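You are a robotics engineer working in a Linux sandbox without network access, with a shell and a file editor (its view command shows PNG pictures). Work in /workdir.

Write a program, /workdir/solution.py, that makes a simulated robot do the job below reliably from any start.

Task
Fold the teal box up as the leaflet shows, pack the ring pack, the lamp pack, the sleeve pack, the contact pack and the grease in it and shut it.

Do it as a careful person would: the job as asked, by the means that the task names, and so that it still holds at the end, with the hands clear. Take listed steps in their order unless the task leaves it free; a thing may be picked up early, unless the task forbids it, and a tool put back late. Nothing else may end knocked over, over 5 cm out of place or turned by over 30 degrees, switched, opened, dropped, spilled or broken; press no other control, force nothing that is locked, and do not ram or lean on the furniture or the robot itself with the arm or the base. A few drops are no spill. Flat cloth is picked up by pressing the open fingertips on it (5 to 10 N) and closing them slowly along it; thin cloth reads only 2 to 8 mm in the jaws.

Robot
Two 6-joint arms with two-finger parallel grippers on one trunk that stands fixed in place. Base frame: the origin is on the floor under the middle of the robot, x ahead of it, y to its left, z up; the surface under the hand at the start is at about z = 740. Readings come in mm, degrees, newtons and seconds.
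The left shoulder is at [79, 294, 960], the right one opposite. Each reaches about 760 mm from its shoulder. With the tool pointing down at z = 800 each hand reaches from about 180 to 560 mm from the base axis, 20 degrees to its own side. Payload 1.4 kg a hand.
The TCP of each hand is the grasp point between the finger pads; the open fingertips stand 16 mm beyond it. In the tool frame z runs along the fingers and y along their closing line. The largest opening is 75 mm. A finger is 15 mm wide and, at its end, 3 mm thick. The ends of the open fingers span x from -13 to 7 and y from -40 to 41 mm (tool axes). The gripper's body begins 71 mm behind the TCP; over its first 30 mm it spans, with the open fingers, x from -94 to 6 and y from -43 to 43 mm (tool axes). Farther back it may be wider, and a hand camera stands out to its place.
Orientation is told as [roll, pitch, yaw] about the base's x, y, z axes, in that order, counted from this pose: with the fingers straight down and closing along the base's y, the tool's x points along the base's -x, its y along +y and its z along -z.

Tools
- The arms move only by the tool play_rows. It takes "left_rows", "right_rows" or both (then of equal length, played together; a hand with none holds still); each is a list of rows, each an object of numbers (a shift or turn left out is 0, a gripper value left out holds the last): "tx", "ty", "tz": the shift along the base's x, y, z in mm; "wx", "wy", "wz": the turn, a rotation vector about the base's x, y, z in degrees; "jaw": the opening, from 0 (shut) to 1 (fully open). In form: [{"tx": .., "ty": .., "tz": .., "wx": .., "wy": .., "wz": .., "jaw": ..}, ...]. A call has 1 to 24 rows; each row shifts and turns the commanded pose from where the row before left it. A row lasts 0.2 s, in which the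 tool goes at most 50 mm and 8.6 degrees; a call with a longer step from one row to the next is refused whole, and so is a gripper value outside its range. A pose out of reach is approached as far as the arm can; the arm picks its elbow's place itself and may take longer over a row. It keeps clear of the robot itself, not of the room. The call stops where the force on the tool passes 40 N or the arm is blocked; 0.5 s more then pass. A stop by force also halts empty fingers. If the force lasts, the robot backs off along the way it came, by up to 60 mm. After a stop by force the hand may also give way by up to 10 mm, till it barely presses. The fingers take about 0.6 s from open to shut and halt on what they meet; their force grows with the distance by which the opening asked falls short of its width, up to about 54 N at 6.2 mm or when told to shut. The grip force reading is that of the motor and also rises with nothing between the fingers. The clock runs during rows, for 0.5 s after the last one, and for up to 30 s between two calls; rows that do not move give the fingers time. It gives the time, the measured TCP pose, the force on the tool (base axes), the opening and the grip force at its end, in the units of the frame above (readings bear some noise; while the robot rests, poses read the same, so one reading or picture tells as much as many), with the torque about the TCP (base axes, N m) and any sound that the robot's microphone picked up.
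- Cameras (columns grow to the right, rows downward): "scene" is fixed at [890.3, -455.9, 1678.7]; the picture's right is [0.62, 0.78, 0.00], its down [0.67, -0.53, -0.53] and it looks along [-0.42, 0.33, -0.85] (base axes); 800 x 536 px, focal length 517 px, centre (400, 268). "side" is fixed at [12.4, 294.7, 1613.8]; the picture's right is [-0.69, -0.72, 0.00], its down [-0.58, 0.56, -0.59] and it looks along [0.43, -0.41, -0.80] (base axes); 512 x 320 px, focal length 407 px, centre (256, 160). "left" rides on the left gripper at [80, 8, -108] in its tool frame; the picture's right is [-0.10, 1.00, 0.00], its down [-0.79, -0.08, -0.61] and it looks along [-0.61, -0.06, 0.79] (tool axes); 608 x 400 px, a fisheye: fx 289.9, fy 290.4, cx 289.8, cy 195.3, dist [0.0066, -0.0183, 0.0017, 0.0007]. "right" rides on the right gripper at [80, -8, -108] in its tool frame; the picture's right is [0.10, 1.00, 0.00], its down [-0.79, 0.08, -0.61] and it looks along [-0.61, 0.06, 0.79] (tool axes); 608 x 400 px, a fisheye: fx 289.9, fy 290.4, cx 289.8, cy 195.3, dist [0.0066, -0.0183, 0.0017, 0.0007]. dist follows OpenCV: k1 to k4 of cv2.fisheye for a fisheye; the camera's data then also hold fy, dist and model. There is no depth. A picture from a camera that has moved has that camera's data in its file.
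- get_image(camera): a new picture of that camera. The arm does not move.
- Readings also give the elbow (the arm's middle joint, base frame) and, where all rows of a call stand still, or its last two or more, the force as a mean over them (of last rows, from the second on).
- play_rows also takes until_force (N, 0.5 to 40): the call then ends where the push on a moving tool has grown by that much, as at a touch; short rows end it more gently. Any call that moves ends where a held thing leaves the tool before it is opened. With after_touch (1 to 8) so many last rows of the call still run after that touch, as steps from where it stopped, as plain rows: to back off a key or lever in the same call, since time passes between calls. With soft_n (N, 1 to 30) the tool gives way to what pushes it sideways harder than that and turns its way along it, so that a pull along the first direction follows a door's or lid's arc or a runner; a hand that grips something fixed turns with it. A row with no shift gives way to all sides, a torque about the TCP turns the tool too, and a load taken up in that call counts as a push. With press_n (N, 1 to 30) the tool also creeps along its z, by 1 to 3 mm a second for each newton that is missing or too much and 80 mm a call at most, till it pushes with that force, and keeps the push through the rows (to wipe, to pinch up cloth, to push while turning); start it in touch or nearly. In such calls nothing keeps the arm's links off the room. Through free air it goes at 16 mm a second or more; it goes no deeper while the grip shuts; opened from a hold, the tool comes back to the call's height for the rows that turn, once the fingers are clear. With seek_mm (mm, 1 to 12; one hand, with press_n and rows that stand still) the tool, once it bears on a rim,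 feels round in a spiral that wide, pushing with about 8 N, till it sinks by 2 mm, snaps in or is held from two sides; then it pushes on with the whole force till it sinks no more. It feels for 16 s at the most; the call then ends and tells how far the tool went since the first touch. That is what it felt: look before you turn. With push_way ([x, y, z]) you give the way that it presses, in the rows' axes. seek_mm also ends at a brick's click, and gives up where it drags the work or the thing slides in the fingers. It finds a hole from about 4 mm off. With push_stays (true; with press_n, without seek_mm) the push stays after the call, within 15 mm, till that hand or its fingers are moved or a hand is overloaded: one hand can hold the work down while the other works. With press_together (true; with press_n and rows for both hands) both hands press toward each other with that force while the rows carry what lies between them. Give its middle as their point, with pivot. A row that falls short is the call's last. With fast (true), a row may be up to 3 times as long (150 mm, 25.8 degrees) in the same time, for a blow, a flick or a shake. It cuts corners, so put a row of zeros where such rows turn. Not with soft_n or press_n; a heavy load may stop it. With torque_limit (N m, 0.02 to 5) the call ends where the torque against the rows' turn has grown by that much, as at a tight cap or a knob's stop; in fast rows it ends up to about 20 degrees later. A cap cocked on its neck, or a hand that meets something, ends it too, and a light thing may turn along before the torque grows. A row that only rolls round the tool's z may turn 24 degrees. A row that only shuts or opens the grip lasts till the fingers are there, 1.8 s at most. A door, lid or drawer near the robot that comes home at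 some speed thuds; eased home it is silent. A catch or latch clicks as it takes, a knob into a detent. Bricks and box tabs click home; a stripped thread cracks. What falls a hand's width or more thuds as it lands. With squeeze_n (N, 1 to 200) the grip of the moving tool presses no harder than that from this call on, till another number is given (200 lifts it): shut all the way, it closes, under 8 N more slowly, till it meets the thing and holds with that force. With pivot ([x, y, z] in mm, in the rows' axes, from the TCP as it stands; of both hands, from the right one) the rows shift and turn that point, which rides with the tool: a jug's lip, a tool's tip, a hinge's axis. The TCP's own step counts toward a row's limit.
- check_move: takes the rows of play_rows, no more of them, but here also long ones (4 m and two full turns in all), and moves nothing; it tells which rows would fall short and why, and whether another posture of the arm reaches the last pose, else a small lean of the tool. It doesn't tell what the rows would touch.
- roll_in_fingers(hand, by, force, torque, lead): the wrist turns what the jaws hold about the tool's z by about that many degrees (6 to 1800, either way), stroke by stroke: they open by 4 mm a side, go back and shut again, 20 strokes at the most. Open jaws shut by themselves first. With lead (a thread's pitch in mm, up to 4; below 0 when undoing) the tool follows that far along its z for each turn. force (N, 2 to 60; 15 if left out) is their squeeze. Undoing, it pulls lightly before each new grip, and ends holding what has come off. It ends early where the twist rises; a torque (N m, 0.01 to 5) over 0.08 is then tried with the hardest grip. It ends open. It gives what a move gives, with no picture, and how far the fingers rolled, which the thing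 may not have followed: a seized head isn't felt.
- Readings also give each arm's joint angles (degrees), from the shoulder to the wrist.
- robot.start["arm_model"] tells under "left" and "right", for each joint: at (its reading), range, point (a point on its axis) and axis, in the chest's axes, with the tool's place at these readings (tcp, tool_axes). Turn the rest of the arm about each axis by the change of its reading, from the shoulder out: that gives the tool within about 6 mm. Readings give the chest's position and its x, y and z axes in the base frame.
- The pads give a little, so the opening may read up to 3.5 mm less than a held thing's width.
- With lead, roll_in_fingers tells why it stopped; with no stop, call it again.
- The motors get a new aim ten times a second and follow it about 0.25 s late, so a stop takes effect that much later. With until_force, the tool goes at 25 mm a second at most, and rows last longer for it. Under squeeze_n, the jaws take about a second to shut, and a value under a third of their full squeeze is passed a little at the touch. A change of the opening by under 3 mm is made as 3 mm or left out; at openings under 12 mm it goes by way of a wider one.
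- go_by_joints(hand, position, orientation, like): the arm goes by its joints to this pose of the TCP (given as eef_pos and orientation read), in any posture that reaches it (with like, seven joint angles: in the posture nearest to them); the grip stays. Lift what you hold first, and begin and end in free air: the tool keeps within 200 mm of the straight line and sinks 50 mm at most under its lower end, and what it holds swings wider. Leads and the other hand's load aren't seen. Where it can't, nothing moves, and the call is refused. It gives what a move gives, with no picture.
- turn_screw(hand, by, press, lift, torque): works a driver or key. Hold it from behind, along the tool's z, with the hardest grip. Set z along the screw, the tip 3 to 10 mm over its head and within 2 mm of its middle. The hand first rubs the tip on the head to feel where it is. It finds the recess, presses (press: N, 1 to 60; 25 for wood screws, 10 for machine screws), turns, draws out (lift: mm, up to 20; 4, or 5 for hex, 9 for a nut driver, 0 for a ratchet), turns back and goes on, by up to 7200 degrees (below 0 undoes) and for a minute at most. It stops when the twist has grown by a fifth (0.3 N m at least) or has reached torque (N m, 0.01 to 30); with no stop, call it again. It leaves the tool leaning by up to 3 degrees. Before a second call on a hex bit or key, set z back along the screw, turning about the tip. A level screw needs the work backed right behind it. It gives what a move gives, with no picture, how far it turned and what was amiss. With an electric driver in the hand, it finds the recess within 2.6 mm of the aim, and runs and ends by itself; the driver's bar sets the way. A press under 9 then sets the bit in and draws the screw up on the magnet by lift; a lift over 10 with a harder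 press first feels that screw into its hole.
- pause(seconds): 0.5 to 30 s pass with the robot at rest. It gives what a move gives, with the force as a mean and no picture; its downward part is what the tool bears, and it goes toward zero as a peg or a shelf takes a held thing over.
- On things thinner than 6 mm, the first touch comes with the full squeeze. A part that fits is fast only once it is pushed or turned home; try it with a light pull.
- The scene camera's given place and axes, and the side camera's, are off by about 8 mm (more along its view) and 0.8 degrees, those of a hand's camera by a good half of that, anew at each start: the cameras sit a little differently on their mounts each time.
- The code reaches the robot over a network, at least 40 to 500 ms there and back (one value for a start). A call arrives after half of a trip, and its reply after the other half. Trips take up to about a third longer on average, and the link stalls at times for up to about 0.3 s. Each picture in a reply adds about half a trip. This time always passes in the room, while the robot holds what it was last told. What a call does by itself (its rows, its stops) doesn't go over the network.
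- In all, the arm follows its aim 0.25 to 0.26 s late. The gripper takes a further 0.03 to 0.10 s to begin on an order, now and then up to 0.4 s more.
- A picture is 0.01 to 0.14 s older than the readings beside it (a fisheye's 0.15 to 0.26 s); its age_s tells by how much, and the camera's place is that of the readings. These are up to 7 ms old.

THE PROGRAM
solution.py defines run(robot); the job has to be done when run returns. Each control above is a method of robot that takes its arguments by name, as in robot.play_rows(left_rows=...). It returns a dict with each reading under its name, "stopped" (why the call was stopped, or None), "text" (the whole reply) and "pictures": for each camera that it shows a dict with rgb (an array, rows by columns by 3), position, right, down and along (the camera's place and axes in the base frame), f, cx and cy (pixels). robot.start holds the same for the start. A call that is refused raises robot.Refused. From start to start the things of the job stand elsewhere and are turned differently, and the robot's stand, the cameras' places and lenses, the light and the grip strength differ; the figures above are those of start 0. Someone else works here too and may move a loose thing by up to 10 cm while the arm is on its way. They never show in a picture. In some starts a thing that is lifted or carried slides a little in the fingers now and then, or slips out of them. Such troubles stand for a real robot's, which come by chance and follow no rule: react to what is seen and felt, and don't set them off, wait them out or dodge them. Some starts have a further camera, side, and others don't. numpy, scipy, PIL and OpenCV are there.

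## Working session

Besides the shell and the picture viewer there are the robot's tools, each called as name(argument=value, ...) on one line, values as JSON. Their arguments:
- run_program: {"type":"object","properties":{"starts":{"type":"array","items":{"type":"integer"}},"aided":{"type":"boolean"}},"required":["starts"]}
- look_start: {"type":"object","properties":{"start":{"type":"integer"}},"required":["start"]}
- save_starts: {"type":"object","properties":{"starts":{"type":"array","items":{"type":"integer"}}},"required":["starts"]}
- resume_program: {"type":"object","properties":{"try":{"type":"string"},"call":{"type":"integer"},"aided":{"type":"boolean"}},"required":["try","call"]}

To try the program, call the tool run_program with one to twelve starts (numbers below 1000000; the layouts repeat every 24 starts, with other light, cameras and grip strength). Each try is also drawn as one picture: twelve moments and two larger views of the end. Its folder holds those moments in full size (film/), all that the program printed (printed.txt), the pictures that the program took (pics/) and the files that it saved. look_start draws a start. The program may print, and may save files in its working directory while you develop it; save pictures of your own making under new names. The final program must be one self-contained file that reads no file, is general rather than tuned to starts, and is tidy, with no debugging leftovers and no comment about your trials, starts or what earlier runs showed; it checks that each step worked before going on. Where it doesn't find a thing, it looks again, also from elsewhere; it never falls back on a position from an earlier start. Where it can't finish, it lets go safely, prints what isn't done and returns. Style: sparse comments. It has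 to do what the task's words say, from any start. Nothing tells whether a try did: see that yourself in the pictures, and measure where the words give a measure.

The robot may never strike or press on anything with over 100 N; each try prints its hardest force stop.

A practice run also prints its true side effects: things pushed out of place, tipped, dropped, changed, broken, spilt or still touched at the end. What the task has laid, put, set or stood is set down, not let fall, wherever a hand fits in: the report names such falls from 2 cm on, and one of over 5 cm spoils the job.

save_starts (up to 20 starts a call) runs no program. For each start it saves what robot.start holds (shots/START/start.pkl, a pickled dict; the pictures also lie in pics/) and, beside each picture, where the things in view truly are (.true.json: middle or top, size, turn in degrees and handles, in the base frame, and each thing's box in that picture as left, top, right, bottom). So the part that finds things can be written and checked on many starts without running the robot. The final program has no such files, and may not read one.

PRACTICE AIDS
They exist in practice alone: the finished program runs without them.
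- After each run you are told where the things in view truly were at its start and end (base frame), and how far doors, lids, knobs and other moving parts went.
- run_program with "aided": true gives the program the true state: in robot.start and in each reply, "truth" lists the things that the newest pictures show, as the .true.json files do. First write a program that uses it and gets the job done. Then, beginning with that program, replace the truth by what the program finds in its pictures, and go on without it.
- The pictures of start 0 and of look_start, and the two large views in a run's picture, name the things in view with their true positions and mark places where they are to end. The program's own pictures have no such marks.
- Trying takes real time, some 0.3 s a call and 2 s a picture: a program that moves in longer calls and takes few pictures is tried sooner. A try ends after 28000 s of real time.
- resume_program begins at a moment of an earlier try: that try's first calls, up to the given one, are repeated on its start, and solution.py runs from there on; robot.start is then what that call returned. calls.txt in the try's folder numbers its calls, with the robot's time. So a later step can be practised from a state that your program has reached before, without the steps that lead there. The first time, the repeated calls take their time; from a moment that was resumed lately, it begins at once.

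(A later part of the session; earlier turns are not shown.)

```bash
cd /workdir && cat src/e_goods.py src/g_job.py
```

```text
# ---------------------------------------------------------------- the goods

CELL = 5
GRID = np.stack(np.meshgrid(np.arange(120, 800, CELL), np.arange(-650, 560, CELL), TABLE, indexing="ij"), -1)[:, :, 0]
SKIN = np.array([*HULL, (-92, -45, -52), (-92, 45, -52), (-45, -45, -31), (-45, 45, -31), (60, 0, -90), (-44, 0, -71),
                 *((x, y, z) for x, y in ((-13, 0), (-44, 31), (-44, -31)) for z in (-130, -200))]) - TIP
BENCH = (436, -200, 190)   # where the blank is folded: x, y, yaw
CREASING = (440, -40, 188)  # where the back ears and the wings are creased
PACKING = (397, -27, 207)  # where the tray is packed and shut
NEEDED = [(BENCH, -210, -225, 170, 360), (BENCH, -150, -260, 110, 0), (BENCH, -80, -330, 40, 0),
          ((460, -43, 141), -110, -105, 125, 0), (PACKING, -110, -130, 110, 0)]


def cells(P):
    return (P[..., 1::-1] - GRID[0, 0, 1::-1]) / CELL


def oblong(place, x0, y0, x1, y1):
    return np.array([(x, y, 0) for x in (x0, x1) for y in (y0, y1)]) @ turn(Z, place[2]).T + (*place[:2], TABLE)


def region(*corners):
    mask = np.zeros(GRID.shape[:2], np.uint8)
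    cv2.fillConvexPoly(mask, cv2.convexHull(np.round(cells(np.concatenate(corners))).astype(np.int32)), 1)
    return mask > 0


def clearance(mask):
    return ndimage.distance_transform_edt(~mask) * CELL


class Goods(Hands):
    """Knows where the goods lie and where the table is bare; the left hand carries them."""

    def survey(self):
        self.goods, self.packed = {}, set()
        pictures = self.robot.start["pictures"]
        views = [View(pictures[h], h, self.arms[h]) for h in HANDS]
        self.discover_blank(itertools.chain((View(pictures[k]) for k in ("scene", "side") if k in pictures), views[::-1]))
        x, y = self.state[BOX][:2]
        left, right = np.clip(y + 330, 90, 220), np.clip(y - 100, -420, -260)
        for (lx, lz, lR), (rx, rz, rR) in (
                ((330, 940, tool(-15, -6)), (x - 170, 930, tool(0))),
                ((400, 900, tool(-80, 12, -70)), (x - 60, 960, tool(85, 10))),
                ((420, 960, tool(0, 14)), (x - 120, 900, tool(-70, 15, 20))),
                ((500, 930, tool(30, 30, -20)), (x - 40, 930, tool(10, 28, 20)))):
            self.fly(left=[self.placed(vec(lx, left, lz), lR, 75)] + [Way()] * 2,
                     right=[self.placed(vec(max(rx, 330), right, rz), rR, 75)] + [Way()] * 2)
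            for h in HANDS:
                views.append(self.view(h))
                self.fit(views[-1], rough=len(views) < 7)
        for view in views[:2]:
            self.fit(view, rough=True)
        for h in HANDS:
            self.sight_fingertips([view for view in views if view.hand == h])
        for name in GOODS:
            if not self.find(name, views):
                self.hunt(name)
        self.chart(views)
        self.park("right")

    def discover_blank(self, views):
        if any(self.discover(view) for view in views):
            return
        for y in (-200, -350):
            self.fly(right=[self.placed(vec(400, y, 990), tool(0, 10), 75), Way(), Way()])
            if self.discover(self.view("right")):
                return
        raise Trouble("the flat box was not found")

    def find(self, name, views, z=TABLE, worst=4.5):
        found = [(misfit + np.linalg.norm(pose[0] - (x, y, z)) / 150, x, y, yaw)
                 for view in views for pose in [self.camera(view)] for misfit, x, y, yaw in view.spot(name, pose, z)
                 if misfit < worst and 170 < x < 770 and -450 < y < 480]
        if found:
            self.goods[name] = vec(*min(found)[1:])
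        return bool(found)

    def hunt(self, name):
        self.rise("left")
        places = [self.goods[name][:2]] if name in self.goods else []
        for worst in (4.5, 9):
            for x, y in places + [(400, 150), (580, 100), (400, -40), (560, 280)]:
                self.fly(left=[Way(jaw=75)] + self.above("left", self.local(vec(x, y, TABLE))))
                if self.find(name, [self.view("left")], worst=worst):
                    return
        raise Trouble(f"the {name} was not found")

    def corners(self, name, margin=0):
        x, y = vec(*GOODS[name][:2]) / 2 + margin
        return oblong(self.goods[name], -x, -y, x, y)

    def footprint(self, name):
        return region(self.corners(name))

    def chart(self, views):
        """Where the table is bare, where something tall stands, and where its near edge runs."""
        bare, thing = np.zeros((2, *GRID.shape[:2]), bool)
        for view in views:
            pose = self.camera(view)
            uv = view.project(GRID, pose)
            near = view.inside(uv) & (np.linalg.norm(GRID - pose[0], axis=-1) < 560)
            grain = cv2.blur(abs(cv2.Laplacian(cv2.GaussianBlur(view.val, (0, 0), 1), -1)), (5, 5))
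            plain = view.ground & (grain < .012 * view.light) & (abs(view.sat - np.median(view.sat[view.ground])) < .09)
            bare |= near & (sample(plain * 1.0, uv) > .5)
            vivid = cv2.dilate(((view.sat > .45) & (view.val > .35 * view.light) & ~view.teal).astype(np.uint8), None)
            for name in GOODS:
                foot = self.corners(name, 8)
                hull = cv2.convexHull(view.project(np.r_[foot, foot + Z * 26], pose).astype(np.int32))
                cv2.fillConvexPoly(vivid, hull, 0)
            thing |= near & (sample(vivid * 1.0, uv) > .3)
        known = clearance(np.any([self.footprint(name) for name in GOODS], 0)) < 30
        known |= clearance(region(self.folded(np.r_[self.state, np.zeros(9 + len(NAMES))])[0])) < 15
        ys = np.arange(-350, 250, 5.0)

        def step(slope, x0):
            inner, outer = (sample(bare * 1.0, cells(np.c_[x0 + slope * ys + d, ys])) for d in (10, -3))
            return (inner - outer).sum()

        self.edge = max(itertools.product(np.arange(-.4, .41, .02), range(160, 350, 2)), key=lambda line: step(*line))
        depth = GRID[..., 0] - np.polyval(self.edge, GRID[..., 1])
        self.bare = ndimage.binary_closing(bare | known) & ~thing & (depth > 0)
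        solid = ndimage.binary_opening(~bare & ~known & (depth > 60), np.ones((7, 7)))
        self.tall = clearance(solid) < 15

    def relief(self, without):
        others = [self.footprint(name) for name in GOODS if name != without and name not in self.packed]
        low = clearance(np.any(others, 0)) < 10 if others else 0
        tray = region(oblong(self.state[BOX], -110, -95, 110, 95)) * (self.angles["front"] > 45)
        return np.maximum(np.maximum(self.tall * 105.0, tray * 60.0), low * 24.0)

    def grip_room(self, relief, x, y, body, pitch):
        p, R = vec(x, y, TABLE + 7), tool(body, pitch, body)
        skin = SKIN @ R.T + p
        over = (skin[:, 2] - TABLE - sample(relief, cells(skin))).min()
        return min(max(over, -9) / 3 + 3, self.ease("left", self.placed(p, R), self.placed(p + Z * 75, R)))

    def grips(self, name, pitches):
        """For each lean of the hand, the best (room, bearing of its body) to take the thing across its width."""
        relief, (x, y, yaw) = self.relief(name), self.goods[name]
        bodies = ([(0, a) for a in range(-120, 121, 20)] if name == "grease" else
                  [(abs(skew) / 5, wrap(yaw + end + skew)) for end in (0, 180) for skew in (0, 13, -13, 26, -26)])
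        return {pitch: max((self.grip_room(relief, x, y, body, pitch) - cost, body) for cost, body in bodies) for pitch in pitches}

    def fetch(self, name):
        """Draws a thing that lies out of reach nearer, under the fingertips."""
        height, (x, y, _) = GOODS[name][2], self.goods[name]
        p = self.local(vec(x, y, TABLE + height))
        a = self.radial("left", p)[0]
        p, q = p - heading(a) * 3, p - heading(a) * 85

        def ways(body, tilt):
            return [Way(point, tool(a + body, tilt, a), 0, at=TIP) for point in (p + Z * 45, p, q)]

        self.fly(left=ways(*self.easiest("left", ways, lambda body, tilt: tilt / 8, (90, -90), range(32, 63, 5)))[:1])
        pull = -heading(a) * 3 - Z * 6
        self.go(left=landing(p) + [Way(p, force=-Z * 6), Way(p, force=pull), Way(q, force=pull), Way(force=-Z * 6),
                                   Way(q + Z * 10), Way(q + Z * 90)], step=14)
        self.goods[name][:2] = self.world(q)[:2]
        self.hunt(name)

    def take_up(self, name, pitches):
        """Grips the thing and gives the hand's lean and turn. None where it can't be had with such a lean."""
        width = GOODS[name][1]
        for _ in range(7):
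            room, pitch, body = max((min(room, 6) - abs(pitch - 14) / 10, pitch, body)
                                    for pitch, (room, body) in self.grips(name, pitches).items())
            if room < -2.5:
                return None
            was, R = self.goods[name], tool(body, pitch, body)
            p = vec(*was[:2], TABLE)
            self.fly(left=[self.placed(p + Z * 90, R, 75)])
            self.go(left=[self.placed(p + Z * 60, R), self.placed(p + Z * 38, R), Way(), Way()], step=25)
            if not self.find(name, [self.view("left")]):
                self.hunt(name)
                continue
            now = self.goods[name]
            if np.linalg.norm((now - was)[:2]) > 14 or (name != "grease" and abs(wrap(2 * (now - was)[2])) > 24):
                self.rise("left")
                continue
            p = vec(*now[:2], TABLE)
            self.go(left=[self.placed(p + Z * 34, R), Way()], step=8)
            self.trim("left")
            self.go(left=[self.placed(p + Z * 16, R)], step=12)
            self.urge("left", self.placed(p + Z * 7, R), -Z, 0, 4, 8)
            if abs(self.shut_jaws("left", 20) - width + 1) < 5:
                return pitch, body
            self.go(left=[Way(jaw=75)] * 3 + [self.placed(p + Z * 90, R)], squeeze_n=200)
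            self.hunt(name)
        raise Trouble(f"the {name} could not be picked up")

    def carry_to(self, name, p, R, over):
        """Takes what the hand holds to p on the table or in the box, `over` mm above them, and lets it go there."""
        width, grip = GOODS[name][1], self.tip("left")
        try:
            self.go(left=[Way(grip + Z * (over + 8))], step=25, carrying=True)
            p = p + Z * grip[2]
            self.fly(left=[self.placed(p + Z * (over + 4), R)], carrying=True)
            self.go(left=[self.placed(p + Z * 26, R)], step=20, carrying=True)
            self.trim("left")
            self.go(left=[self.placed(p + Z * 8, R), self.placed(p - Z * 2, R), Way()], step=12, carrying=True)
        except Trouble:
            if self.opening("left") > width - 9:
                raise
        held = self.opening("left") > width - 9
        here = self.tip("left")
        self.go(left=[Way(jaw=width + 9 if held else None)] * 3 + [Way(here + Z * 25), Way(here + Z * 95)], step=25, squeeze_n=200)
        self.goods[name] = vec(*self.world(here)[:2], bearing(R[:, 1]) + 90)
        return held

    def spot_for(self, name, taken, pitch):
        """A bare place out of the way, and the hand's turn and lean there."""
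        others = np.any([self.footprint(other) for other in GOODS if other != name], 0)
        free = np.minimum(np.minimum(clearance(~self.bare | others), clearance(self.tall)), clearance(taken) + 14)
        reach = np.linalg.norm((GRID - self.arms["left"].base)[..., :2], axis=-1)
        way = np.linalg.norm(GRID[..., :2] - self.goods[name][:2], axis=-1)
        merit = np.minimum(free, 58) - np.maximum(reach - 545, 0) / 3 - way / 60 - 99 * (free < 38)
        merit -= np.maximum(GRID[..., 1] - 200, 0) / 12
        relief, found = self.relief(name), []
        for _ in range(8):
            cell = np.unravel_index(np.argmax(merit), merit.shape)
            x, y, _ = GRID[cell]
            a = bearing(GRID[cell] - self.arms["left"].base)
            found += [(min(self.grip_room(relief, x, y, a + off, lean), 6) + merit[cell] / 3 - abs(off) / 30 - abs(lean - pitch) / 7
                       - max(lean - 28, 0) / 5, x, y, a + off, lean)
                      for off in (0, 35, -35, 70, -70) for lean in (pitch, pitch - 7, pitch + 7, pitch - 14, pitch + 14)]
            merit[np.linalg.norm(GRID - GRID[cell], axis=-1) < 45] -= 99
        return max(found)[1:]

    def set_aside(self, name, taken):
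        for _ in range(4):
            if grip := self.take_up(name, range(-7, 43, 7)):
                x, y, body, pitch = self.spot_for(name, taken, grip[0])
                across = region(np.array([self.goods[name], (x, y, 0)]))
                over = 100 if (across & self.tall).any() else 34
                if self.carry_to(name, vec(x, y, TABLE), tool(body, pitch, body), over):
                    return
                self.hunt(name)
            else:
                self.fetch(name)
        raise Trouble(f"the {name} could not be put aside")

    def clear_bench(self):
        """Puts aside whatever lies where the blank will be slid and folded."""
        taken = np.any([region(oblong(*patch)) for patch in NEEDED], 0)
        for share in np.linspace(0, 1, 6):
            place = self.state[BOX] + share * np.r_[(BENCH - self.state[BOX])[:2], self.offset(*BENCH)[1]]
            taken |= region(oblong(place, -165, -155, 165, 300), oblong(place, -108, -212, 108, 360))
        for name in sorted(GOODS, key=lambda name: -self.goods[name][1]):
            if (self.footprint(name) & taken).any():
                self.set_aside(name, taken)

    def pack(self, name):
        for _ in range(5):
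            self.look("left", 0, -40)
            if not self.take_up(name, range(0, 36, 7)):
                self.set_aside(name, region(oblong(self.state[BOX], -125, -115, 125, 380)))
                continue
            slot = vec(*GOODS[name][4], CARD)

            def ways(pitch):
                return [Way(slot + Z * up, tool(90, pitch, 90), at=TIP) for up in (5, 80)]

            lean = np.degrees(np.arccos(-self.want["left"].R[2, 2]))
            pitch, = self.easiest("left", ways, lambda pitch: abs(pitch - lean) / 7, (7, 14, 21))
            self.carry_to(name, self.world(slot), self.axes @ tool(90, pitch, 90), 78)
            self.fly(left=[Way(jaw=75)] + self.above("left", slot))
            if not self.find(name, [self.view("left")], TABLE + CARD, 7):
                self.hunt(name)
            x, y, _ = self.local(vec(*self.goods[name][:2], TABLE))
            if abs(x) < 95 and abs(y) < 75:
                self.packed.add(name)
                return
        raise Trouble(f"the {name} could not be packed")
# ---------------------------------------------------------------- the job

class Job(Folder):
    def let_go(self):
        """Opens whatever grips, draws the hands back along their fingers and takes them away."""
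        self.holding.clear()
        for h in HANDS:
            with contextlib.suppress(Trouble):
                self.relax(h)
                self.go(**{h: [Way(), Way()]}, step=15)
                self.relax(h)
                jaw = 75 if self.opening(h) > 1 else None
                clear = backed(Way(self.tip(h), self.axes.T @ self.want[h].R, at=TIP), 35, jaw)
                away = [clear, Way(clear.point + Z * max(110 - clear.point[2], 0))] if self.tip(h)[2] < 110 else []
                self.go(**{h: [Way(jaw=jaw)] * 4 + away}, step=20, squeeze_n=200)
        for h in HANDS:
            with contextlib.suppress(Trouble, self.robot.Refused):
                self.park(h)
                self.restate(h)

    def persist(self, what, step, done=None, tries=3):
        """Repeats a step till it shows as done. Without a check, getting through it is enough."""
        self.doing = what
        for _ in range(tries):
            try:
                step()
                if done is None or done():
                    return
            except Trouble as trouble:
                print(f"{what}: {trouble}")
                self.let_go()
                for h, moved in zip(HANDS if self.clicks else HANDS[::-1], (20, 0)):
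                    self.look(h, 0, 140 if h == "right" else -60, moved)
                if done and done():
                    return
        raise Trouble("it failed every time")

    def stands(self, name, least):
        return lambda: self.angles[name] > least

    def fold_tray(self):
        for s in END:
            self.persist(f"raising the {END[s]} side", lambda: self.twist(s), self.stands(END[s] + " side", 42), 4)
        for s in END:
            self.persist(f"creasing the {END[s]} side", lambda: self.set_side(s), self.stands(END[s] + " side", 67 - 3 * s))
        for t, ear in ((1, " back ear"), (-1, " front ear")):
            for s in (-1, 1):
                self.persist(f"folding the {END[s]}{ear}", lambda: self.fold_ear(s, t), self.stands(END[s] + ear, 35))
        self.persist("rolling the front wall over", self.lock_front, lambda: self.clicks > 0)

    def fold_lid(self):
        for name, *how in (("near wing", (421, -135, 193), (-19, 12), (11, 1), 0, 125),
                           ("flap", (437, -31, 164), (0, 20), (0, 2), 3, 134),
                           ("far wing", (460, -43, 141), (45, 0), (2, 7), 14, 135)):
            self.persist(f"bending the {name}", lambda: self.bend(name, *how), self.stands(name, 48))
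        self.persist("creasing the back ears", self.set_back_ears)
        self.persist("creasing the wings", self.set_wings, lambda: min(self.angles["near wing"], self.angles["far wing"]) > 84)
        self.persist("raising the back wall", self.raise_back, self.stands("back", 15))

    def work(self):
        self.doing = "finding the things"
        self.survey()
        self.persist("clearing the table", self.clear_bench, tries=5)
        self.fold_tray()
        self.fold_lid()
        for name in GOODS:
            self.persist(f"packing the {name}", lambda: self.pack(name), tries=2)
        self.persist("shutting the lid", self.shut, lambda: self.angles["back"] + self.angles["lid"] > 172)
        self.park(*HANDS)


def run(robot):
    job = Job(robot)
    try:
        job.work()
    except (Trouble, robot.Refused) as trouble:
        with contextlib.suppress(robot.Refused):
            job.let_go()
        print(f"Not done: {job.doing} ({trouble}), and all that comes after it.")
```

```bash
cd /workdir && cat src/f_fold.py
```

```text
# ---------------------------------------------------------------- folding

GRIP_X = 30   # where along the front wall the left hand works


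def ear_way(s, splay, ramp, side, ear, jaw=None):
    """The left hand on a front ear, with the blank's front end raised to a ramp."""
    T, S = turn(X, -ramp), turn(Y, -s * side) @ turn(X, -ear)
    p = vec(0, 139, 1.5) + T @ (vec(s * 101.5, -222, 0) + S @ vec(s * 33, -39, 0))
    return Way(p, T @ S @ turn(Z, -s * splay) @ np.array([-s * X, s * Z, Y]).T, jaw, at=TIP)


def side_way(angle, press=0):
    S = turn(Y, 90 - angle)
    return Way(vec(101.5, 35, 1.5) + S @ Z * 28, S @ astride(0, -90, 0, -20), force=-Z * press, at=TIP)


def rolling_way(front, inner, r, roll, pitch, jaw, push):
    """The left hand's inner finger on the inner wall, r from its crease."""
    def along(a):
        return turn(X, -a) @ -Y

    normal = along(front + inner + 90)
    p = vec(GRIP_X, -86.8, 1.5) + along(front) * 52.9 + along(front + min(inner, 90)) * 6.8 + along(front + inner) * r
    return Way(p - normal * 1.5, astride(270, -90, roll, pitch), jaw, normal * push, finger(-1, jaw))


def hooking_way(front, roll, pitch, jaw):
    """The left hand's outer finger under the front wall."""
    p = vec(GRIP_X, -86.8, 1.5) + turn(X, -front) @ vec(0, -38, -2)
    return Way(p, astride(270, -90, roll, pitch), jaw, turn(X, -front) @ Z * 2.5, finger(1, jaw))


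def wall_way(x, pitch, z=26):
    return Way(vec(x, -83.3, z), astride(270, -90, 0, pitch), at=TIP)


def tipped(way, roll, nose):
    """The waypoint, carried along as the tray is tipped on its side's edge and on its front edge."""
    T, O = turn(Y, roll) @ turn(X, nose), vec(103 * np.sign(roll), -88, 0)
    return Way(O + T @ (way.point - O), T @ way.R, way.jaw, way.force, way.at)


def lid_way(back, lid, tilt, along, x, off=5, force=None):
    """The right hand's fingertips on the lid's outside."""
    p = vec(0, 86.4, 1.5) + turn(X, back) @ Y * 52.8 + turn(X, back + lid) @ vec(x, along, -off)
    return Way(p, astride(np.interp(lid, (12, 54), (15, 55)), 90, -tilt, 0), force=force, at=TIP)


class Folder(Goods):
    # -------- the flat blank

    def purchase(self, h, spots, shift, spin):
        """Where a fingertip takes the blank, and the share of the way that it goes before it creeps off the card."""
        def rate(p):
            creep = (turn(Z, spin) @ p + shift - p)[:2] * .33 + 1e-6
            share = min(1, *((np.where(creep > 0, (86, 290), (-86, -186)) - p[:2]) / creep))
            return share - max(self.radial(h, p)[1] - 600, 0) / 60 - np.linalg.norm(p[:2] - spots[0]) / 500, share, p

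        return max((rate(vec(*spot, CARD)) for spot in spots), key=lambda rated: rated[0])[1:]

    def bring(self, x, y, yaw, slack=16):
        """Slides the blank under the fingertips of both hands."""
        for attempt in range(8):
            shift, spin = self.offset(x, y, yaw)
            if np.linalg.norm(shift) < slack + attempt and abs(spin) < (slack + attempt) / 3:
                return
            pull, twirl = shift * 1.3 + unit(shift) * 3, spin * 1.55 + np.sign(spin)
            takes = {"left": self.purchase("left", list(itertools.product((70, 35, 0, -35), (-170, -145, -120))), pull, twirl),
                     "right": self.purchase("right", list(itertools.product((-50, 0, 50), (130, 180, 230))), pull, twirl)}
            share = min(take[0] for take in takes.values())
            n = int((np.linalg.norm(pull) / 24 + abs(twirl) / 6) * share) + 2
            paths = {h: [turn(Z, twirl * k) @ p + pull * k for k in np.linspace(0, share, n + 1)] for h, (_, p) in takes.items()}
            self.rise(*HANDS)
            self.fly(**{h: [Way(P[0] + Z * 90, self.lean(h, P[0]), 0, at=TIP)] for h, P in paths.items()})
            self.go(**{h: landing(P[0]) + [Way(P[0], force=-Z * 9)]
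                       + [Way(b, self.lean(h, b), force=unit(b - a) * 5 - Z * 9) for a, b in zip(P, P[1:])]
                       + [Way(force=-Z * 9), Way(), Way(P[-1] + Z * 25), Way(P[-1] + Z * 100)] for h, P in paths.items()})
            self.put(*self.world(shift * share)[:2], self.state[BOX][2] + spin * share)
            self.look("right", 0, 160, 16 + np.linalg.norm(shift) / 6 + abs(spin) / 2)
            self.look("left", 0, -120, 0)
        raise Trouble("the blank could not be slid into place")

    def crack(self, s):
        """One fingertip holds the side down while the other takes its front ear up a little."""
        edge = vec(124 * s, -152.5, -1.5)

        def posture(body, roll, pitch, jaw, press, y):
            return Way(vec(edge[0], y, 0), astride(270, body, roll, pitch), None, -Z * press, finger(np.sign(body), jaw))

        body, low = self.easiest("right", lambda body, pitch: [posture(body, -8, pitch, 75, 0, -71), posture(body, 15, pitch, 70, 18, -58)],
                                 lambda body, pitch: abs(pitch) * .3 + (body > 0), (90, -90), range(-24, 25, 4))
        top, high = self.easiest("right", lambda top, pitch: [posture(body, top, pitch, 55, 11, -63)],
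                                 lambda top, pitch: abs(pitch - low) * .1 + (50 - top) * .4, (50, 42), range(-16, 17, 4))
        inner = np.sign(body)

        def way(roll, span, jaw, press):
            R = astride(270, body, roll, np.interp(roll, (15, top), (low, high)))
            return Way(pin, R, jaw, (Y * .1 - Z) * press, finger(inner, span))

        self.fly(right=[Way(edge + Z * 95, astride(270, body, -8, low), 75, at=finger(-inner, 75))])
        self.go(right=landing(edge) + [Way(edge + Y * k, force=Y * 2 - Z * 2.5) for k in (0, 6, 12)])
        self.urge("right", Way(edge + Y * 10, force=Y * 2 - Z * 2.5), Y, 9, 2, 30)
        pin = self.tip("right", finger(inner, 75)) * [1, 1, 0] + Z * 3
        self.go(right=[way(-4, 75, 75, 6), way(-4, 75, 75, 20)], step=25)
        self.go(right=[way(-4, 72, 0, 20)] * 5, squeeze_n=8)
        span, roll = self.opening("right"), -4
        if span > 45:
            with contextlib.suppress(Trouble):
                self.go(right=[way(roll := a, np.interp(a, (-4, top), (span, span - 14)), 0, np.interp(a, (15, top), (20, 11)))
                               for a in np.linspace(-4, top, 10)[1:]])
        self.go(right=[way(roll, w, 75, 3) for w in np.linspace(self.opening("right"), 75, 4)[1:]]
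                + [Way(pin + Z * 25), Way(pin + Z * 110, way(15, 0, 0, 0).R)], squeeze_n=200)
        self.measure("right", END[s] + " front ear", 15, 12, 90 * s, -70, 8)

    def twist(self, s):
        """The left hand takes the ear by its faces, lifts the blank's front end and turns the side up."""
        ear = END[s] + " front ear"
        place = max(BENCH[0], np.polyval(self.edge, -70) + 170) if s > 0 else BENCH[0], *BENCH[1:]
        self.bring(*place, 8)
        for _ in range(5):
            if self.angles[ear] < 12:
                self.bring(*place, 14)
                self.park("left")
                self.rise("right")
                self.crack(s)
        if self.angles[ear] < 8:
            raise Trouble(f"the {ear} stays flat")
        self.hold("right", vec(0, 200, 3), 24)
        self.look("left", 60 * s, -110)
        # Left bent inward, the ear would dig into the front wall when the side is laid over.
        flex = 125 if s > 0 else 20
        turns = [(22 * k, 0, 30 * (1 - k)) for k in (.3, .6, 1)] + [
            (22, a, min(abs(a - flex) * .8 - 22, 0)) for a in (*range(5, 126, 15), 125, 105, 85)]
        splay, = self.easiest("left", lambda splay: [ear_way(s, splay, *at) for at in [(0, 0, 30)] + turns[2::2] + turns[11:12]],
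                              lambda splay: abs(splay - 4) / 5, range(-8, 21, 4))
        grip = ear_way(s, splay, 0, 0, 30, 34)
        self.fly(left=[Way(grip.point + vec(0, -60, 60), grip.R, 34, at=TIP)])
        self.go(left=[Way(grip.point + vec(0, -58, 22)), Way(grip.point + vec(0, -42, 8))], step=12)
        self.trim("left")
        self.go(left=[Way(grip.point + vec(0, -30, 3)), grip], step=10)
        self.expect(ear, 10, 12)
        self.pinch("left", ear)
        self.go(left=[ear_way(s, splay, *at) for at in turns], step=30)
        rest = ear_way(s, splay, 22, 65, 0)
        self.go(left=[rest] + [Way(jaw=22)] * 3 + [backed(rest, 35, 22), Way(backed(rest, 35, 22).point + Z * 50)])
        self.expect(ear, 0, 12)
        self.measure("left", END[s] + " side", 60, 25, 60 * s, -60, 8)

    def lay(self, name, along, press, dwell):
        """The right hand lays a standing flap right over, so that it springs back to upright."""
        O, out = crease(name)
        O, e = O + Y * along, heading(out)
        start = O + e * 45 + Z * 30
        body, roll, pitch = self.easiest(
            "right", lambda *how: [Way(p, astride(out, *how), at=TIP) for p in (start, start + Z * 60, O - e * 50)],
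            lambda body, roll, pitch: (abs(roll + 10) + abs(pitch)) / 10, (90, -90), range(-30, 31, 10), range(-30, 31, 10))
        self.fly(right=[Way(start + Z * 65, astride(out, body, roll, pitch), 0, at=TIP)])
        self.go(right=[Way(start), Way(O + e * 15 + Z * 30)], step=15)
        extra = self.urge("right", Way(O - e * 15 + Z * 30, force=-e * 2.5 - Z), -e, 0, 3, 30)
        extra = self.urge("right", Way(O - e * 28 + Z * 21, force=-e * 3 - Z * 3), -e, extra, 3, 30)
        self.go(right=[Way(O - e * (29 + extra * k) + Z * z, force=-e * f - Z * 5) for z, k, f in ((15, .8, 2.2), (10, .6, 1.4), (6, .4, .7))]
                + [Way(force=-Z * press)] * dwell, step=6)
        self.go(right=[Way(O + e * x + Z * z) for x, z in ((-20, 25), (10, 38), (35, 50), (35, 100))], step=20)

    def set_side(self, s):
        self.bring(*BENCH)
        self.hold("left", vec(0, -170, 3), 24)
        self.look("right", 60 * s, 40)
        self.lay(END[s] + " side", 0, 10, 8)
        self.expect(END[s] + " front ear", 0, 10)
        self.measure("right", END[s] + " side", 80, 20, 60 * s, 40, 8)

    def sweep(self, h, s, t, first, last):
        """Shut fingertips, low on the ear, swing it round the side's end."""
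        O = vec(s * 101.5, t * 83, 16)

        def point(a, off):
            return O + turn(Z, s * t * a) @ vec(s * off, t * 39, 0)

        def slant(a, p):
            toward = 180 + t * 90 + s * t * np.interp(a, (0, 170), (-15, 25))
            return self.easiest(h, lambda body, tilt: [Way(p, tool(body, tilt, body), at=TIP)],
                                lambda body, tilt: abs(body - toward) * .12 + abs(tilt - 40) * .2,
                                range(110 + t * 90, 251 + t * 90, 10), (26, 33, 40, 46))

        start, ends = point(first, 34), (first, 90, last)
        slants = np.array([slant(first, start), slant(90, point(90, 5)), slant(last, point(last, 5))])
        ways = []
        for a in (*range(first, last - 5, 15), last):
            body, tilt = (np.interp(a, ends, column) for column in slants.T)
            ways.append(Way(point(a, 5), tool(body, tilt, body), force=unit(point(a, 0) - point(a, 5)) * np.interp(a, (130, 174), (1.5, 3))))
        self.fly(**{h: [Way(start + Z * 80, ways[0].R, 0, at=TIP)]})
        self.go(**{h: [Way(start + Z * 10), Way(start)] + ways + [Way(force=ways[-1].force)] * 4}, step=20)
        back = [Way(way.point, way.R) for way in ways[-2:0:-2]]
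        self.go(**{h: back + [Way(start, ways[0].R), Way(start + Z * 85)]}, step=25)

    def fold_ear(self, s, t):
        h = "right" if t > 0 else "left"
        self.bring(*BENCH)
        if t > 0:
            self.hold("left", vec(0, -170, 3), 24)
        else:
            self.hold("right", vec(0, 62, 3), 24, tool(200, 24, 235))
        name = END[s] + (" back ear" if t > 0 else " front ear")
        # Swept farther, the ear would push its side outward, and it would no longer spring against the front wall.
        self.sweep(h, s, t, 0, 136 if (s, t) == (1, -1) else 112)
        self.measure(h, name, 65, 30, 60 * s, 110 * t, 6)

    def roll_front(self):
        """The right hand keeps the near side upright while the left rolls the front wall over the ears."""
        self.bring(*BENCH)
        self.rise(*HANDS)
        self.look("right", 40, 40)
        front, hooked = self.angles["front"], self.angles["rim"] + self.angles["inner"] > 40
        grip, at = side_way(80), finger(1, 75 * hooked)
        self.fly(right=[backed(grip, 75, 45)], left=[Way(vec(GRIP_X, -250, 110), astride(270, -90, -56, 0), 75 * hooked, at=at)])
        self.go(right=[grip], left=[Way(vec(GRIP_X, -240, 45))], step=20)
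        self.pinch("right", "near side")
        if front < 25:
            O, T = vec(-60, 330, 0), rotvec(unit(vec(-1, -.3, 0)) * 4.5)
            self.go(right=[Way(O + T @ (grip.point - O), T @ grip.R)], step=8)
        y = -135 if hooked else -180
        self.go(left=[Way(vec(GRIP_X, y - 35, 12)), Way(vec(GRIP_X, y, 10))], step=15)
        # Leaning out, the side holds its ear high enough for the front wall to push it in.
        self.go(right=[grip, side_way(72, 16)], left=[Way(vec(GRIP_X, y + 2, 20))], step=8)
        for name, angle in (("front", 50), ("rim", 40), ("inner", 40)):
            self.expect(name, angle, 35)
        if hooked:
            first = [hooking_way(*row) for row in ((35, -56, 0, 75), (50, -54, -2, 75), (62, -48, -5, 75), (74, -42, -10, 75))]
            then = [hooking_way(*row) for row in ((84, -36, -16, 75), (92, -32, -22, 75), (92, -30, -24, 56), (92, -15, -24, 56))]
        else:
            first = [rolling_way(front, inner, 33, roll, pitch, 0, 1.5) for front, inner, roll, pitch in (
                (20, 8, -56, 0), (30, 8, -52, 0), (40, 8, -48, 0), (50, 10, -44, -2), (62, 12, -40, -5), (74, 14, -34, -8))]
            then = [rolling_way(*row) for row in (
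                (87, 18, 36, -28, -11, 15, 2), (90, 32, 36, -24, -14, 30, 3), (90, 46, 38, -21, -16, 45, 3.5),
                (90, 60, 40, -18, -20, 54, 4), (90, 75, 42, -15, -24, 56, 5))]
        self.go(left=first, step=15)
        self.go(right=[side_way(92, 16)] * 2, step=8)
        self.go(left=then, step=15)
        self.turn_inner_wall_down(90 if hooked else 74)
        self.go(right=[Way(), Way(), Way(jaw=35), Way(), Way(), Way(vec(101, 55, 40), astride(0, -90, 0, -28)),
                       Way(vec(101, 66, 68)), Way(vec(101, 90, 110))], step=25)
        self.park("right")

    def turn_inner_wall_down(self, inner):
        """Goes by how far the finger has sunk. Easing off frees an ear that has got under the wall."""
        def way(inner, push, r=42):
            return rolling_way(90, inner, r, np.interp(inner, (75, 140), (-15, -5)), -24, 15 + r * np.sin(np.radians(inner)), push)

        for push in range(5, 14):
            self.go(left=[way(inner + more, push) for more in (7, 14, 21, 28, 28)], step=10)
            if self.tip("left", finger(1, self.opening("left")))[1] < -119:
                raise Trouble("the front wall fell back")
            sunk = 56 - self.tip("left", self.want["left"].at)[2]
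            inner = 90 + np.degrees(np.arcsin(np.clip(sunk / 42, -.4, .9)))
            if inner > 110:
                break
            self.go(left=[way(inner - 15, 0), Way()], step=10)
        else:
            raise Trouble("the inner wall sticks")
        # Pressed close to the rim, it is the rim that takes the crease; its spring would else lift the tabs.
        self.go(left=[way(105, 3), way(85, 0), way(80, 0, 28), way(70, 0, 13), way(70, 0, 13)], step=10)
        self.go(left=[way(95, push, 13) for push in (3, 6, 9) + (12,) * 16], step=10)
        self.urge("left", Way(vec(GRIP_X, -78, 8), astride(270, -90, -4, -24), 34, -Z * 3, TIP), -Z, 0, 4, 25)
        self.go(left=[Way(vec(GRIP_X, -83, 8), jaw=0, force=-Z * 2)] * 5, squeeze_n=200)

    def press_tabs(self, x, pitch, z):
        """Pinching the double wall lightly, the left hand leans along it till the gripper's rail bears on the rim."""
        self.go(left=[Way(jaw=0)] * 2, squeeze_n=8)
        self.go(left=[wall_way(x + (42 - x) * k, pitch + (20 - pitch) * k, z + (23 - z) * k * k) for k in np.linspace(0, 1, 7)[1:]])
        for press in (18, 28, 35, 41):
            if press < 30 or self.clicks < 2:
                self.go(left=[Way(force=-Z * press, at=vec(-88, 0, -72))] * 5, step=8)
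        self.go(left=[Way(force=self.axes.T @ self.want["left"].force)] * 24)
        self.go(left=[Way(at=TIP), Way()] + [Way(jaw=75)] * 4 + [Way(vec(GRIP_X, -83, 110))], step=15, squeeze_n=200)
        self.holding.clear()

    def lock_front(self):
        upright = self.angles["front"] > 78
        if upright:
            self.take_wall()
        else:
            self.roll_front()
        if not 6 < self.opening("left") < 13:
            raise Trouble("the inner wall is not down")
        self.slide(self.grip(), 405, -85, 205)
        self.press_tabs(*((35, -15, 26) if upright else (GRIP_X, -24, 9)))
        for name, angle in (("front", 90), ("rim", 80), ("inner", 100), *((f"{end} {part}", 90) for end in END.values() for part in ("side", "front ear"))):
            self.expect(name, angle, 2 if self.clicks else 35)
        self.look("left", 0, -60, 12)

    # -------- the tray

    def take_wall(self):
        """The left hand grips the front wall, unless it does already."""
        if self.holding.get("left") != "wall":
            self.look("left", 0, -60)
            grip = wall_way(*self.easiest("left", lambda *how: [wall_way(*how), backed(wall_way(*how), 75, 44)],
                                          lambda x, pitch: abs(x - 25) / 10 + abs(pitch + 12) / 4, (25, 45), (-12, -20, -27)))
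            self.fly(left=[backed(grip, 80, 44)])
            self.go(left=[grip], step=20)
            self.pinch("left", "front wall")
            self.holding["left"] = "wall"
        return self.grip()

    def grip(self):
        return Way(self.local(self.want["left"].point), self.axes.T @ self.want["left"].R, at=TIP)

    def leave_wall(self):
        self.go(left=[Way(jaw=40)] * 3 + [Way(self.tip("left") + Z * 85)])
        del self.holding["left"]

    def slide(self, grip, x, y, yaw):
        shift, spin = self.offset(x, y, yaw)
        n = int(np.linalg.norm(shift) / 25 + abs(spin) / 5) + 2
        ways = [Way(turn(Z, spin * k) @ grip.point + shift * k + Z * 3, turn(Z, spin * k) @ grip.R, at=TIP)
                for k in np.linspace(0, 1, n)[1:]]
        self.go(left=ways + [Way(ways[-1].point - Z * 3)], step=25)
        self.put(x, y, yaw)

    def move_tray(self, x, y, yaw):
        """Slides the tray by its front wall and keeps hold of it."""
        for _ in range(3):
            shift, spin = self.offset(x, y, yaw)
            if np.linalg.norm(shift) < 14 and abs(spin) < 5:
                break
            grip = self.take_wall()
            self.slide(grip, x, y, yaw)
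            if np.linalg.norm(grip.R[:, 2] - wall_way(25, -12).R[:, 2]) > .1:
                self.leave_wall()
            self.look("right", 0, 170, 12)
        return self.take_wall()

    def bend(self, name, place, first, last, pitch, most):
        """With the tray tipped so that the lid is in the air, the right hand turns one of its flaps up."""
        grip = self.move_tray(*place)
        O, out = crease(name)

        def face(angle, r=22, sag=0):
            u = turn(heading(out - 90), angle) @ heading(out)
            return Way(O + u * r - Z * sag, astride(out, 90, angle - 90, pitch), at=TIP)

        def attitude(k):
            return vec(*first) * (1 - k) + vec(*last) * k

        self.go(left=[tipped(grip, *attitude(0) * k) for k in (.25, .5, .75, 1)], step=20)
        start = Way(tipped(face(0, 30, 8), *first).point, tipped(face(38), *first).R, at=TIP)
        self.fly(right=[backed(start, 60, 64)])
        self.go(right=[backed(start, 30, 64), start], step=20)
        self.go(right=[Way(jaw=0)] * 2 + [tipped(face(38, sag=8), *first)] * 4, squeeze_n=200)
        self.expect(name, 30, 30)
        if self.opening("right") > 1.2:
            shares, rest = np.linspace(0, 1, (most - 38) // 7 + 1)[1:], .56 * most
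            self.go(right=[tipped(face(38 + (most - 38) * k, sag=8 * (1 - k)), *attitude(k)) for k in shares],
                    left=[tipped(grip, *attitude(k)) for k in shares])
            self.go(right=[tipped(face(a), *last) for a in np.linspace(most, rest, 10)[1:]] + [Way(jaw=30)] * 3
                    + [tipped(face(rest, 67), *last)])
            self.go(right=[Way(self.tip("right") + Z * 40)])
            self.go(left=[tipped(grip, *attitude(1) * k) for k in (.6, .3, 0)], step=20)
            self.expect(name, rest, 25)
        else:
            self.go(right=[Way(jaw=50)] * 2 + [backed(start, 70, 50)])
            self.go(left=[tipped(grip, *attitude(0) * k) for k in (.75, .5, .25, 0)], step=20)
        self.look("right", O[0] * .6, min(O[1], 260), 10)

    def set_back_ears(self):
        """With the sides locked, the back ears can be swept far enough to stay clear of the back wall."""
        self.move_tray(*CREASING)
        self.go(left=[Way(force=-Z * 10)])
        for s in (-1, 1):
            self.sweep("right", s, 1, 45, 174)
            self.expect(END[s] + " back ear", 92, 6)
        self.go(left=[Way()])

    def set_wings(self):
        self.move_tray(*CREASING)
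        self.park("right")
        self.leave_wall()
        p = vec(45, 25, 3)
        a = self.radial("left", p)[0]
        tilt, = self.easiest("left", lambda tilt: [Way(p + Z * up, tool(a, tilt, a), at=TIP) for up in (0, 95)],
                             lambda tilt: tilt / 2, range(6, 31, 4))
        self.hold("left", p, 28, tool(a, tilt, a))
        for s in (-1, 1):
            name = END[s] + " wing"
            if self.angles[name] <= 84:
                self.look("right", 0, 240, 6)
                self.lay(name, -5, 9, 12)
                self.expect(name, 85, 25)
        self.park("right")
        self.look("left", 40, 130, 8)

    def slip_under_lid(self, p, grip=None):
        """The right hand comes down beside the lid and reaches under it. Given a grip, the left tips the tray for that."""
        beside = p + heading(15) * 65
        self.fly(right=[Way(beside + Z * 120, astride(15, 90, -52, 0), 0, at=TIP)])
        if grip:
            self.go(left=[tipped(grip, 0, nose) for nose in (4, 8, 12, 16, 19)], step=15)
        self.go(right=[Way(beside + Z * 8), Way(p)], step=20)

    def raise_back(self):
        grip, p = self.move_tray(*PACKING), vec(62, 220, 16)
        self.slip_under_lid(p, grip)
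        self.go(left=[tipped(grip, 0, nose) for nose in (14, 8, 4, 0)] + [Way(force=-Z * 6)], right=[Way(p + Z * 25)], step=10)
        self.expect("back", 35, 25)
        self.expect("lid", 3, 8)
        self.go(right=[lid_way(back, back / 7, 52, 75, 55) for back in (25, 40, 55, 70, 82)]
                + [lid_way(90, 20, 52, 75, 55, force=-Y * 1.5)] + [Way(force=-Y * 1.5)] * 16, step=20)
        self.go(right=[lid_way(back, lid, 52, 100, 55, 22) for back, lid in ((75, 10), (55, 5), (42, 0))] + [Way(vec(150, 270, 150))],
                left=[Way()], step=20)
        self.park("right")
        # All the handling lets the tabs creep up.
        self.press_tabs(25, -12, 26)
        self.look("left", 0, 20, 14)

    def shut(self):
        """The left hand stops the tray, then tucks the flap in while the right brings the lid down."""
        self.look("left", 0, -40)
        nail = vec(-6, 0, 16)
        self.fly(left=[Way(vec(10, -125, 120), tool(90, 52, 90), 70, at=nail)])
        self.go(left=[Way(vec(10, -110, 46)), Way(vec(10, -88, 46))], step=15)
        self.slip_under_lid(vec(62, 230, 25))
        self.expect("back", 60, 30)
        self.expect("lid", 50, 35)
        self.go(right=[lid_way(back, back / 7, 52, along, x) for back, along, x in ((28, 100, 55), (42, 105, 55), (56, 115, 45), (70, 125, 35))], step=20)
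        self.go(right=[lid_way(82, 12, 50, 130, 25), lid_way(88, 24, 46, 130, 15)], left=[Way(force=Y)], step=20)
        self.go(right=[lid_way(88, 36, 42, 125, 12, 3), lid_way(88, 48, 38, 115, 12, 3)], step=15)
        self.go(left=[Way(vec(10, -130, 50)), Way(vec(10, -125, 76), tool(90, 40, 90))], step=20)
        self.go(right=[lid_way(90, 58, 36, 105, 12, 2, -Z)], step=10)
        extra = self.urge("right", lid_way(90, 66, 34, 95, 12, 2, -Z * 1.5), -Z, 0, 2)
        self.go(left=[Way(vec(10, -90, 77))], step=10)
        self.urge("left", Way(vec(10, -68, 77), force=Y * 2), Y, 0, 2)
        self.urge("right", lid_way(90, 79, 32, 95, 12, 2, -Z * 2.5), -Z, extra, 2)
        self.go(left=[Way(vec(10, -100, 80)), Way(vec(10, -140, 100))], step=15)
        self.go(right=[lid_way(90, 90, 30, 95, 12, 1.5, -Z * 7)], step=8)
        self.go(right=[Way(force=-Z * 12)] * 20, step=10)
        self.go(right=[Way(), Way(self.tip("right") + Z * 10), Way(self.tip("right") + Z * 110)], step=15)
        self.park("right")
        for name in ("back", "lid", "flap", "near wing", "far wing"):
            self.expect(name, 90, 20 if name in ("back", "lid") else 5)
        self.look("left", 0, 0, 10)
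```

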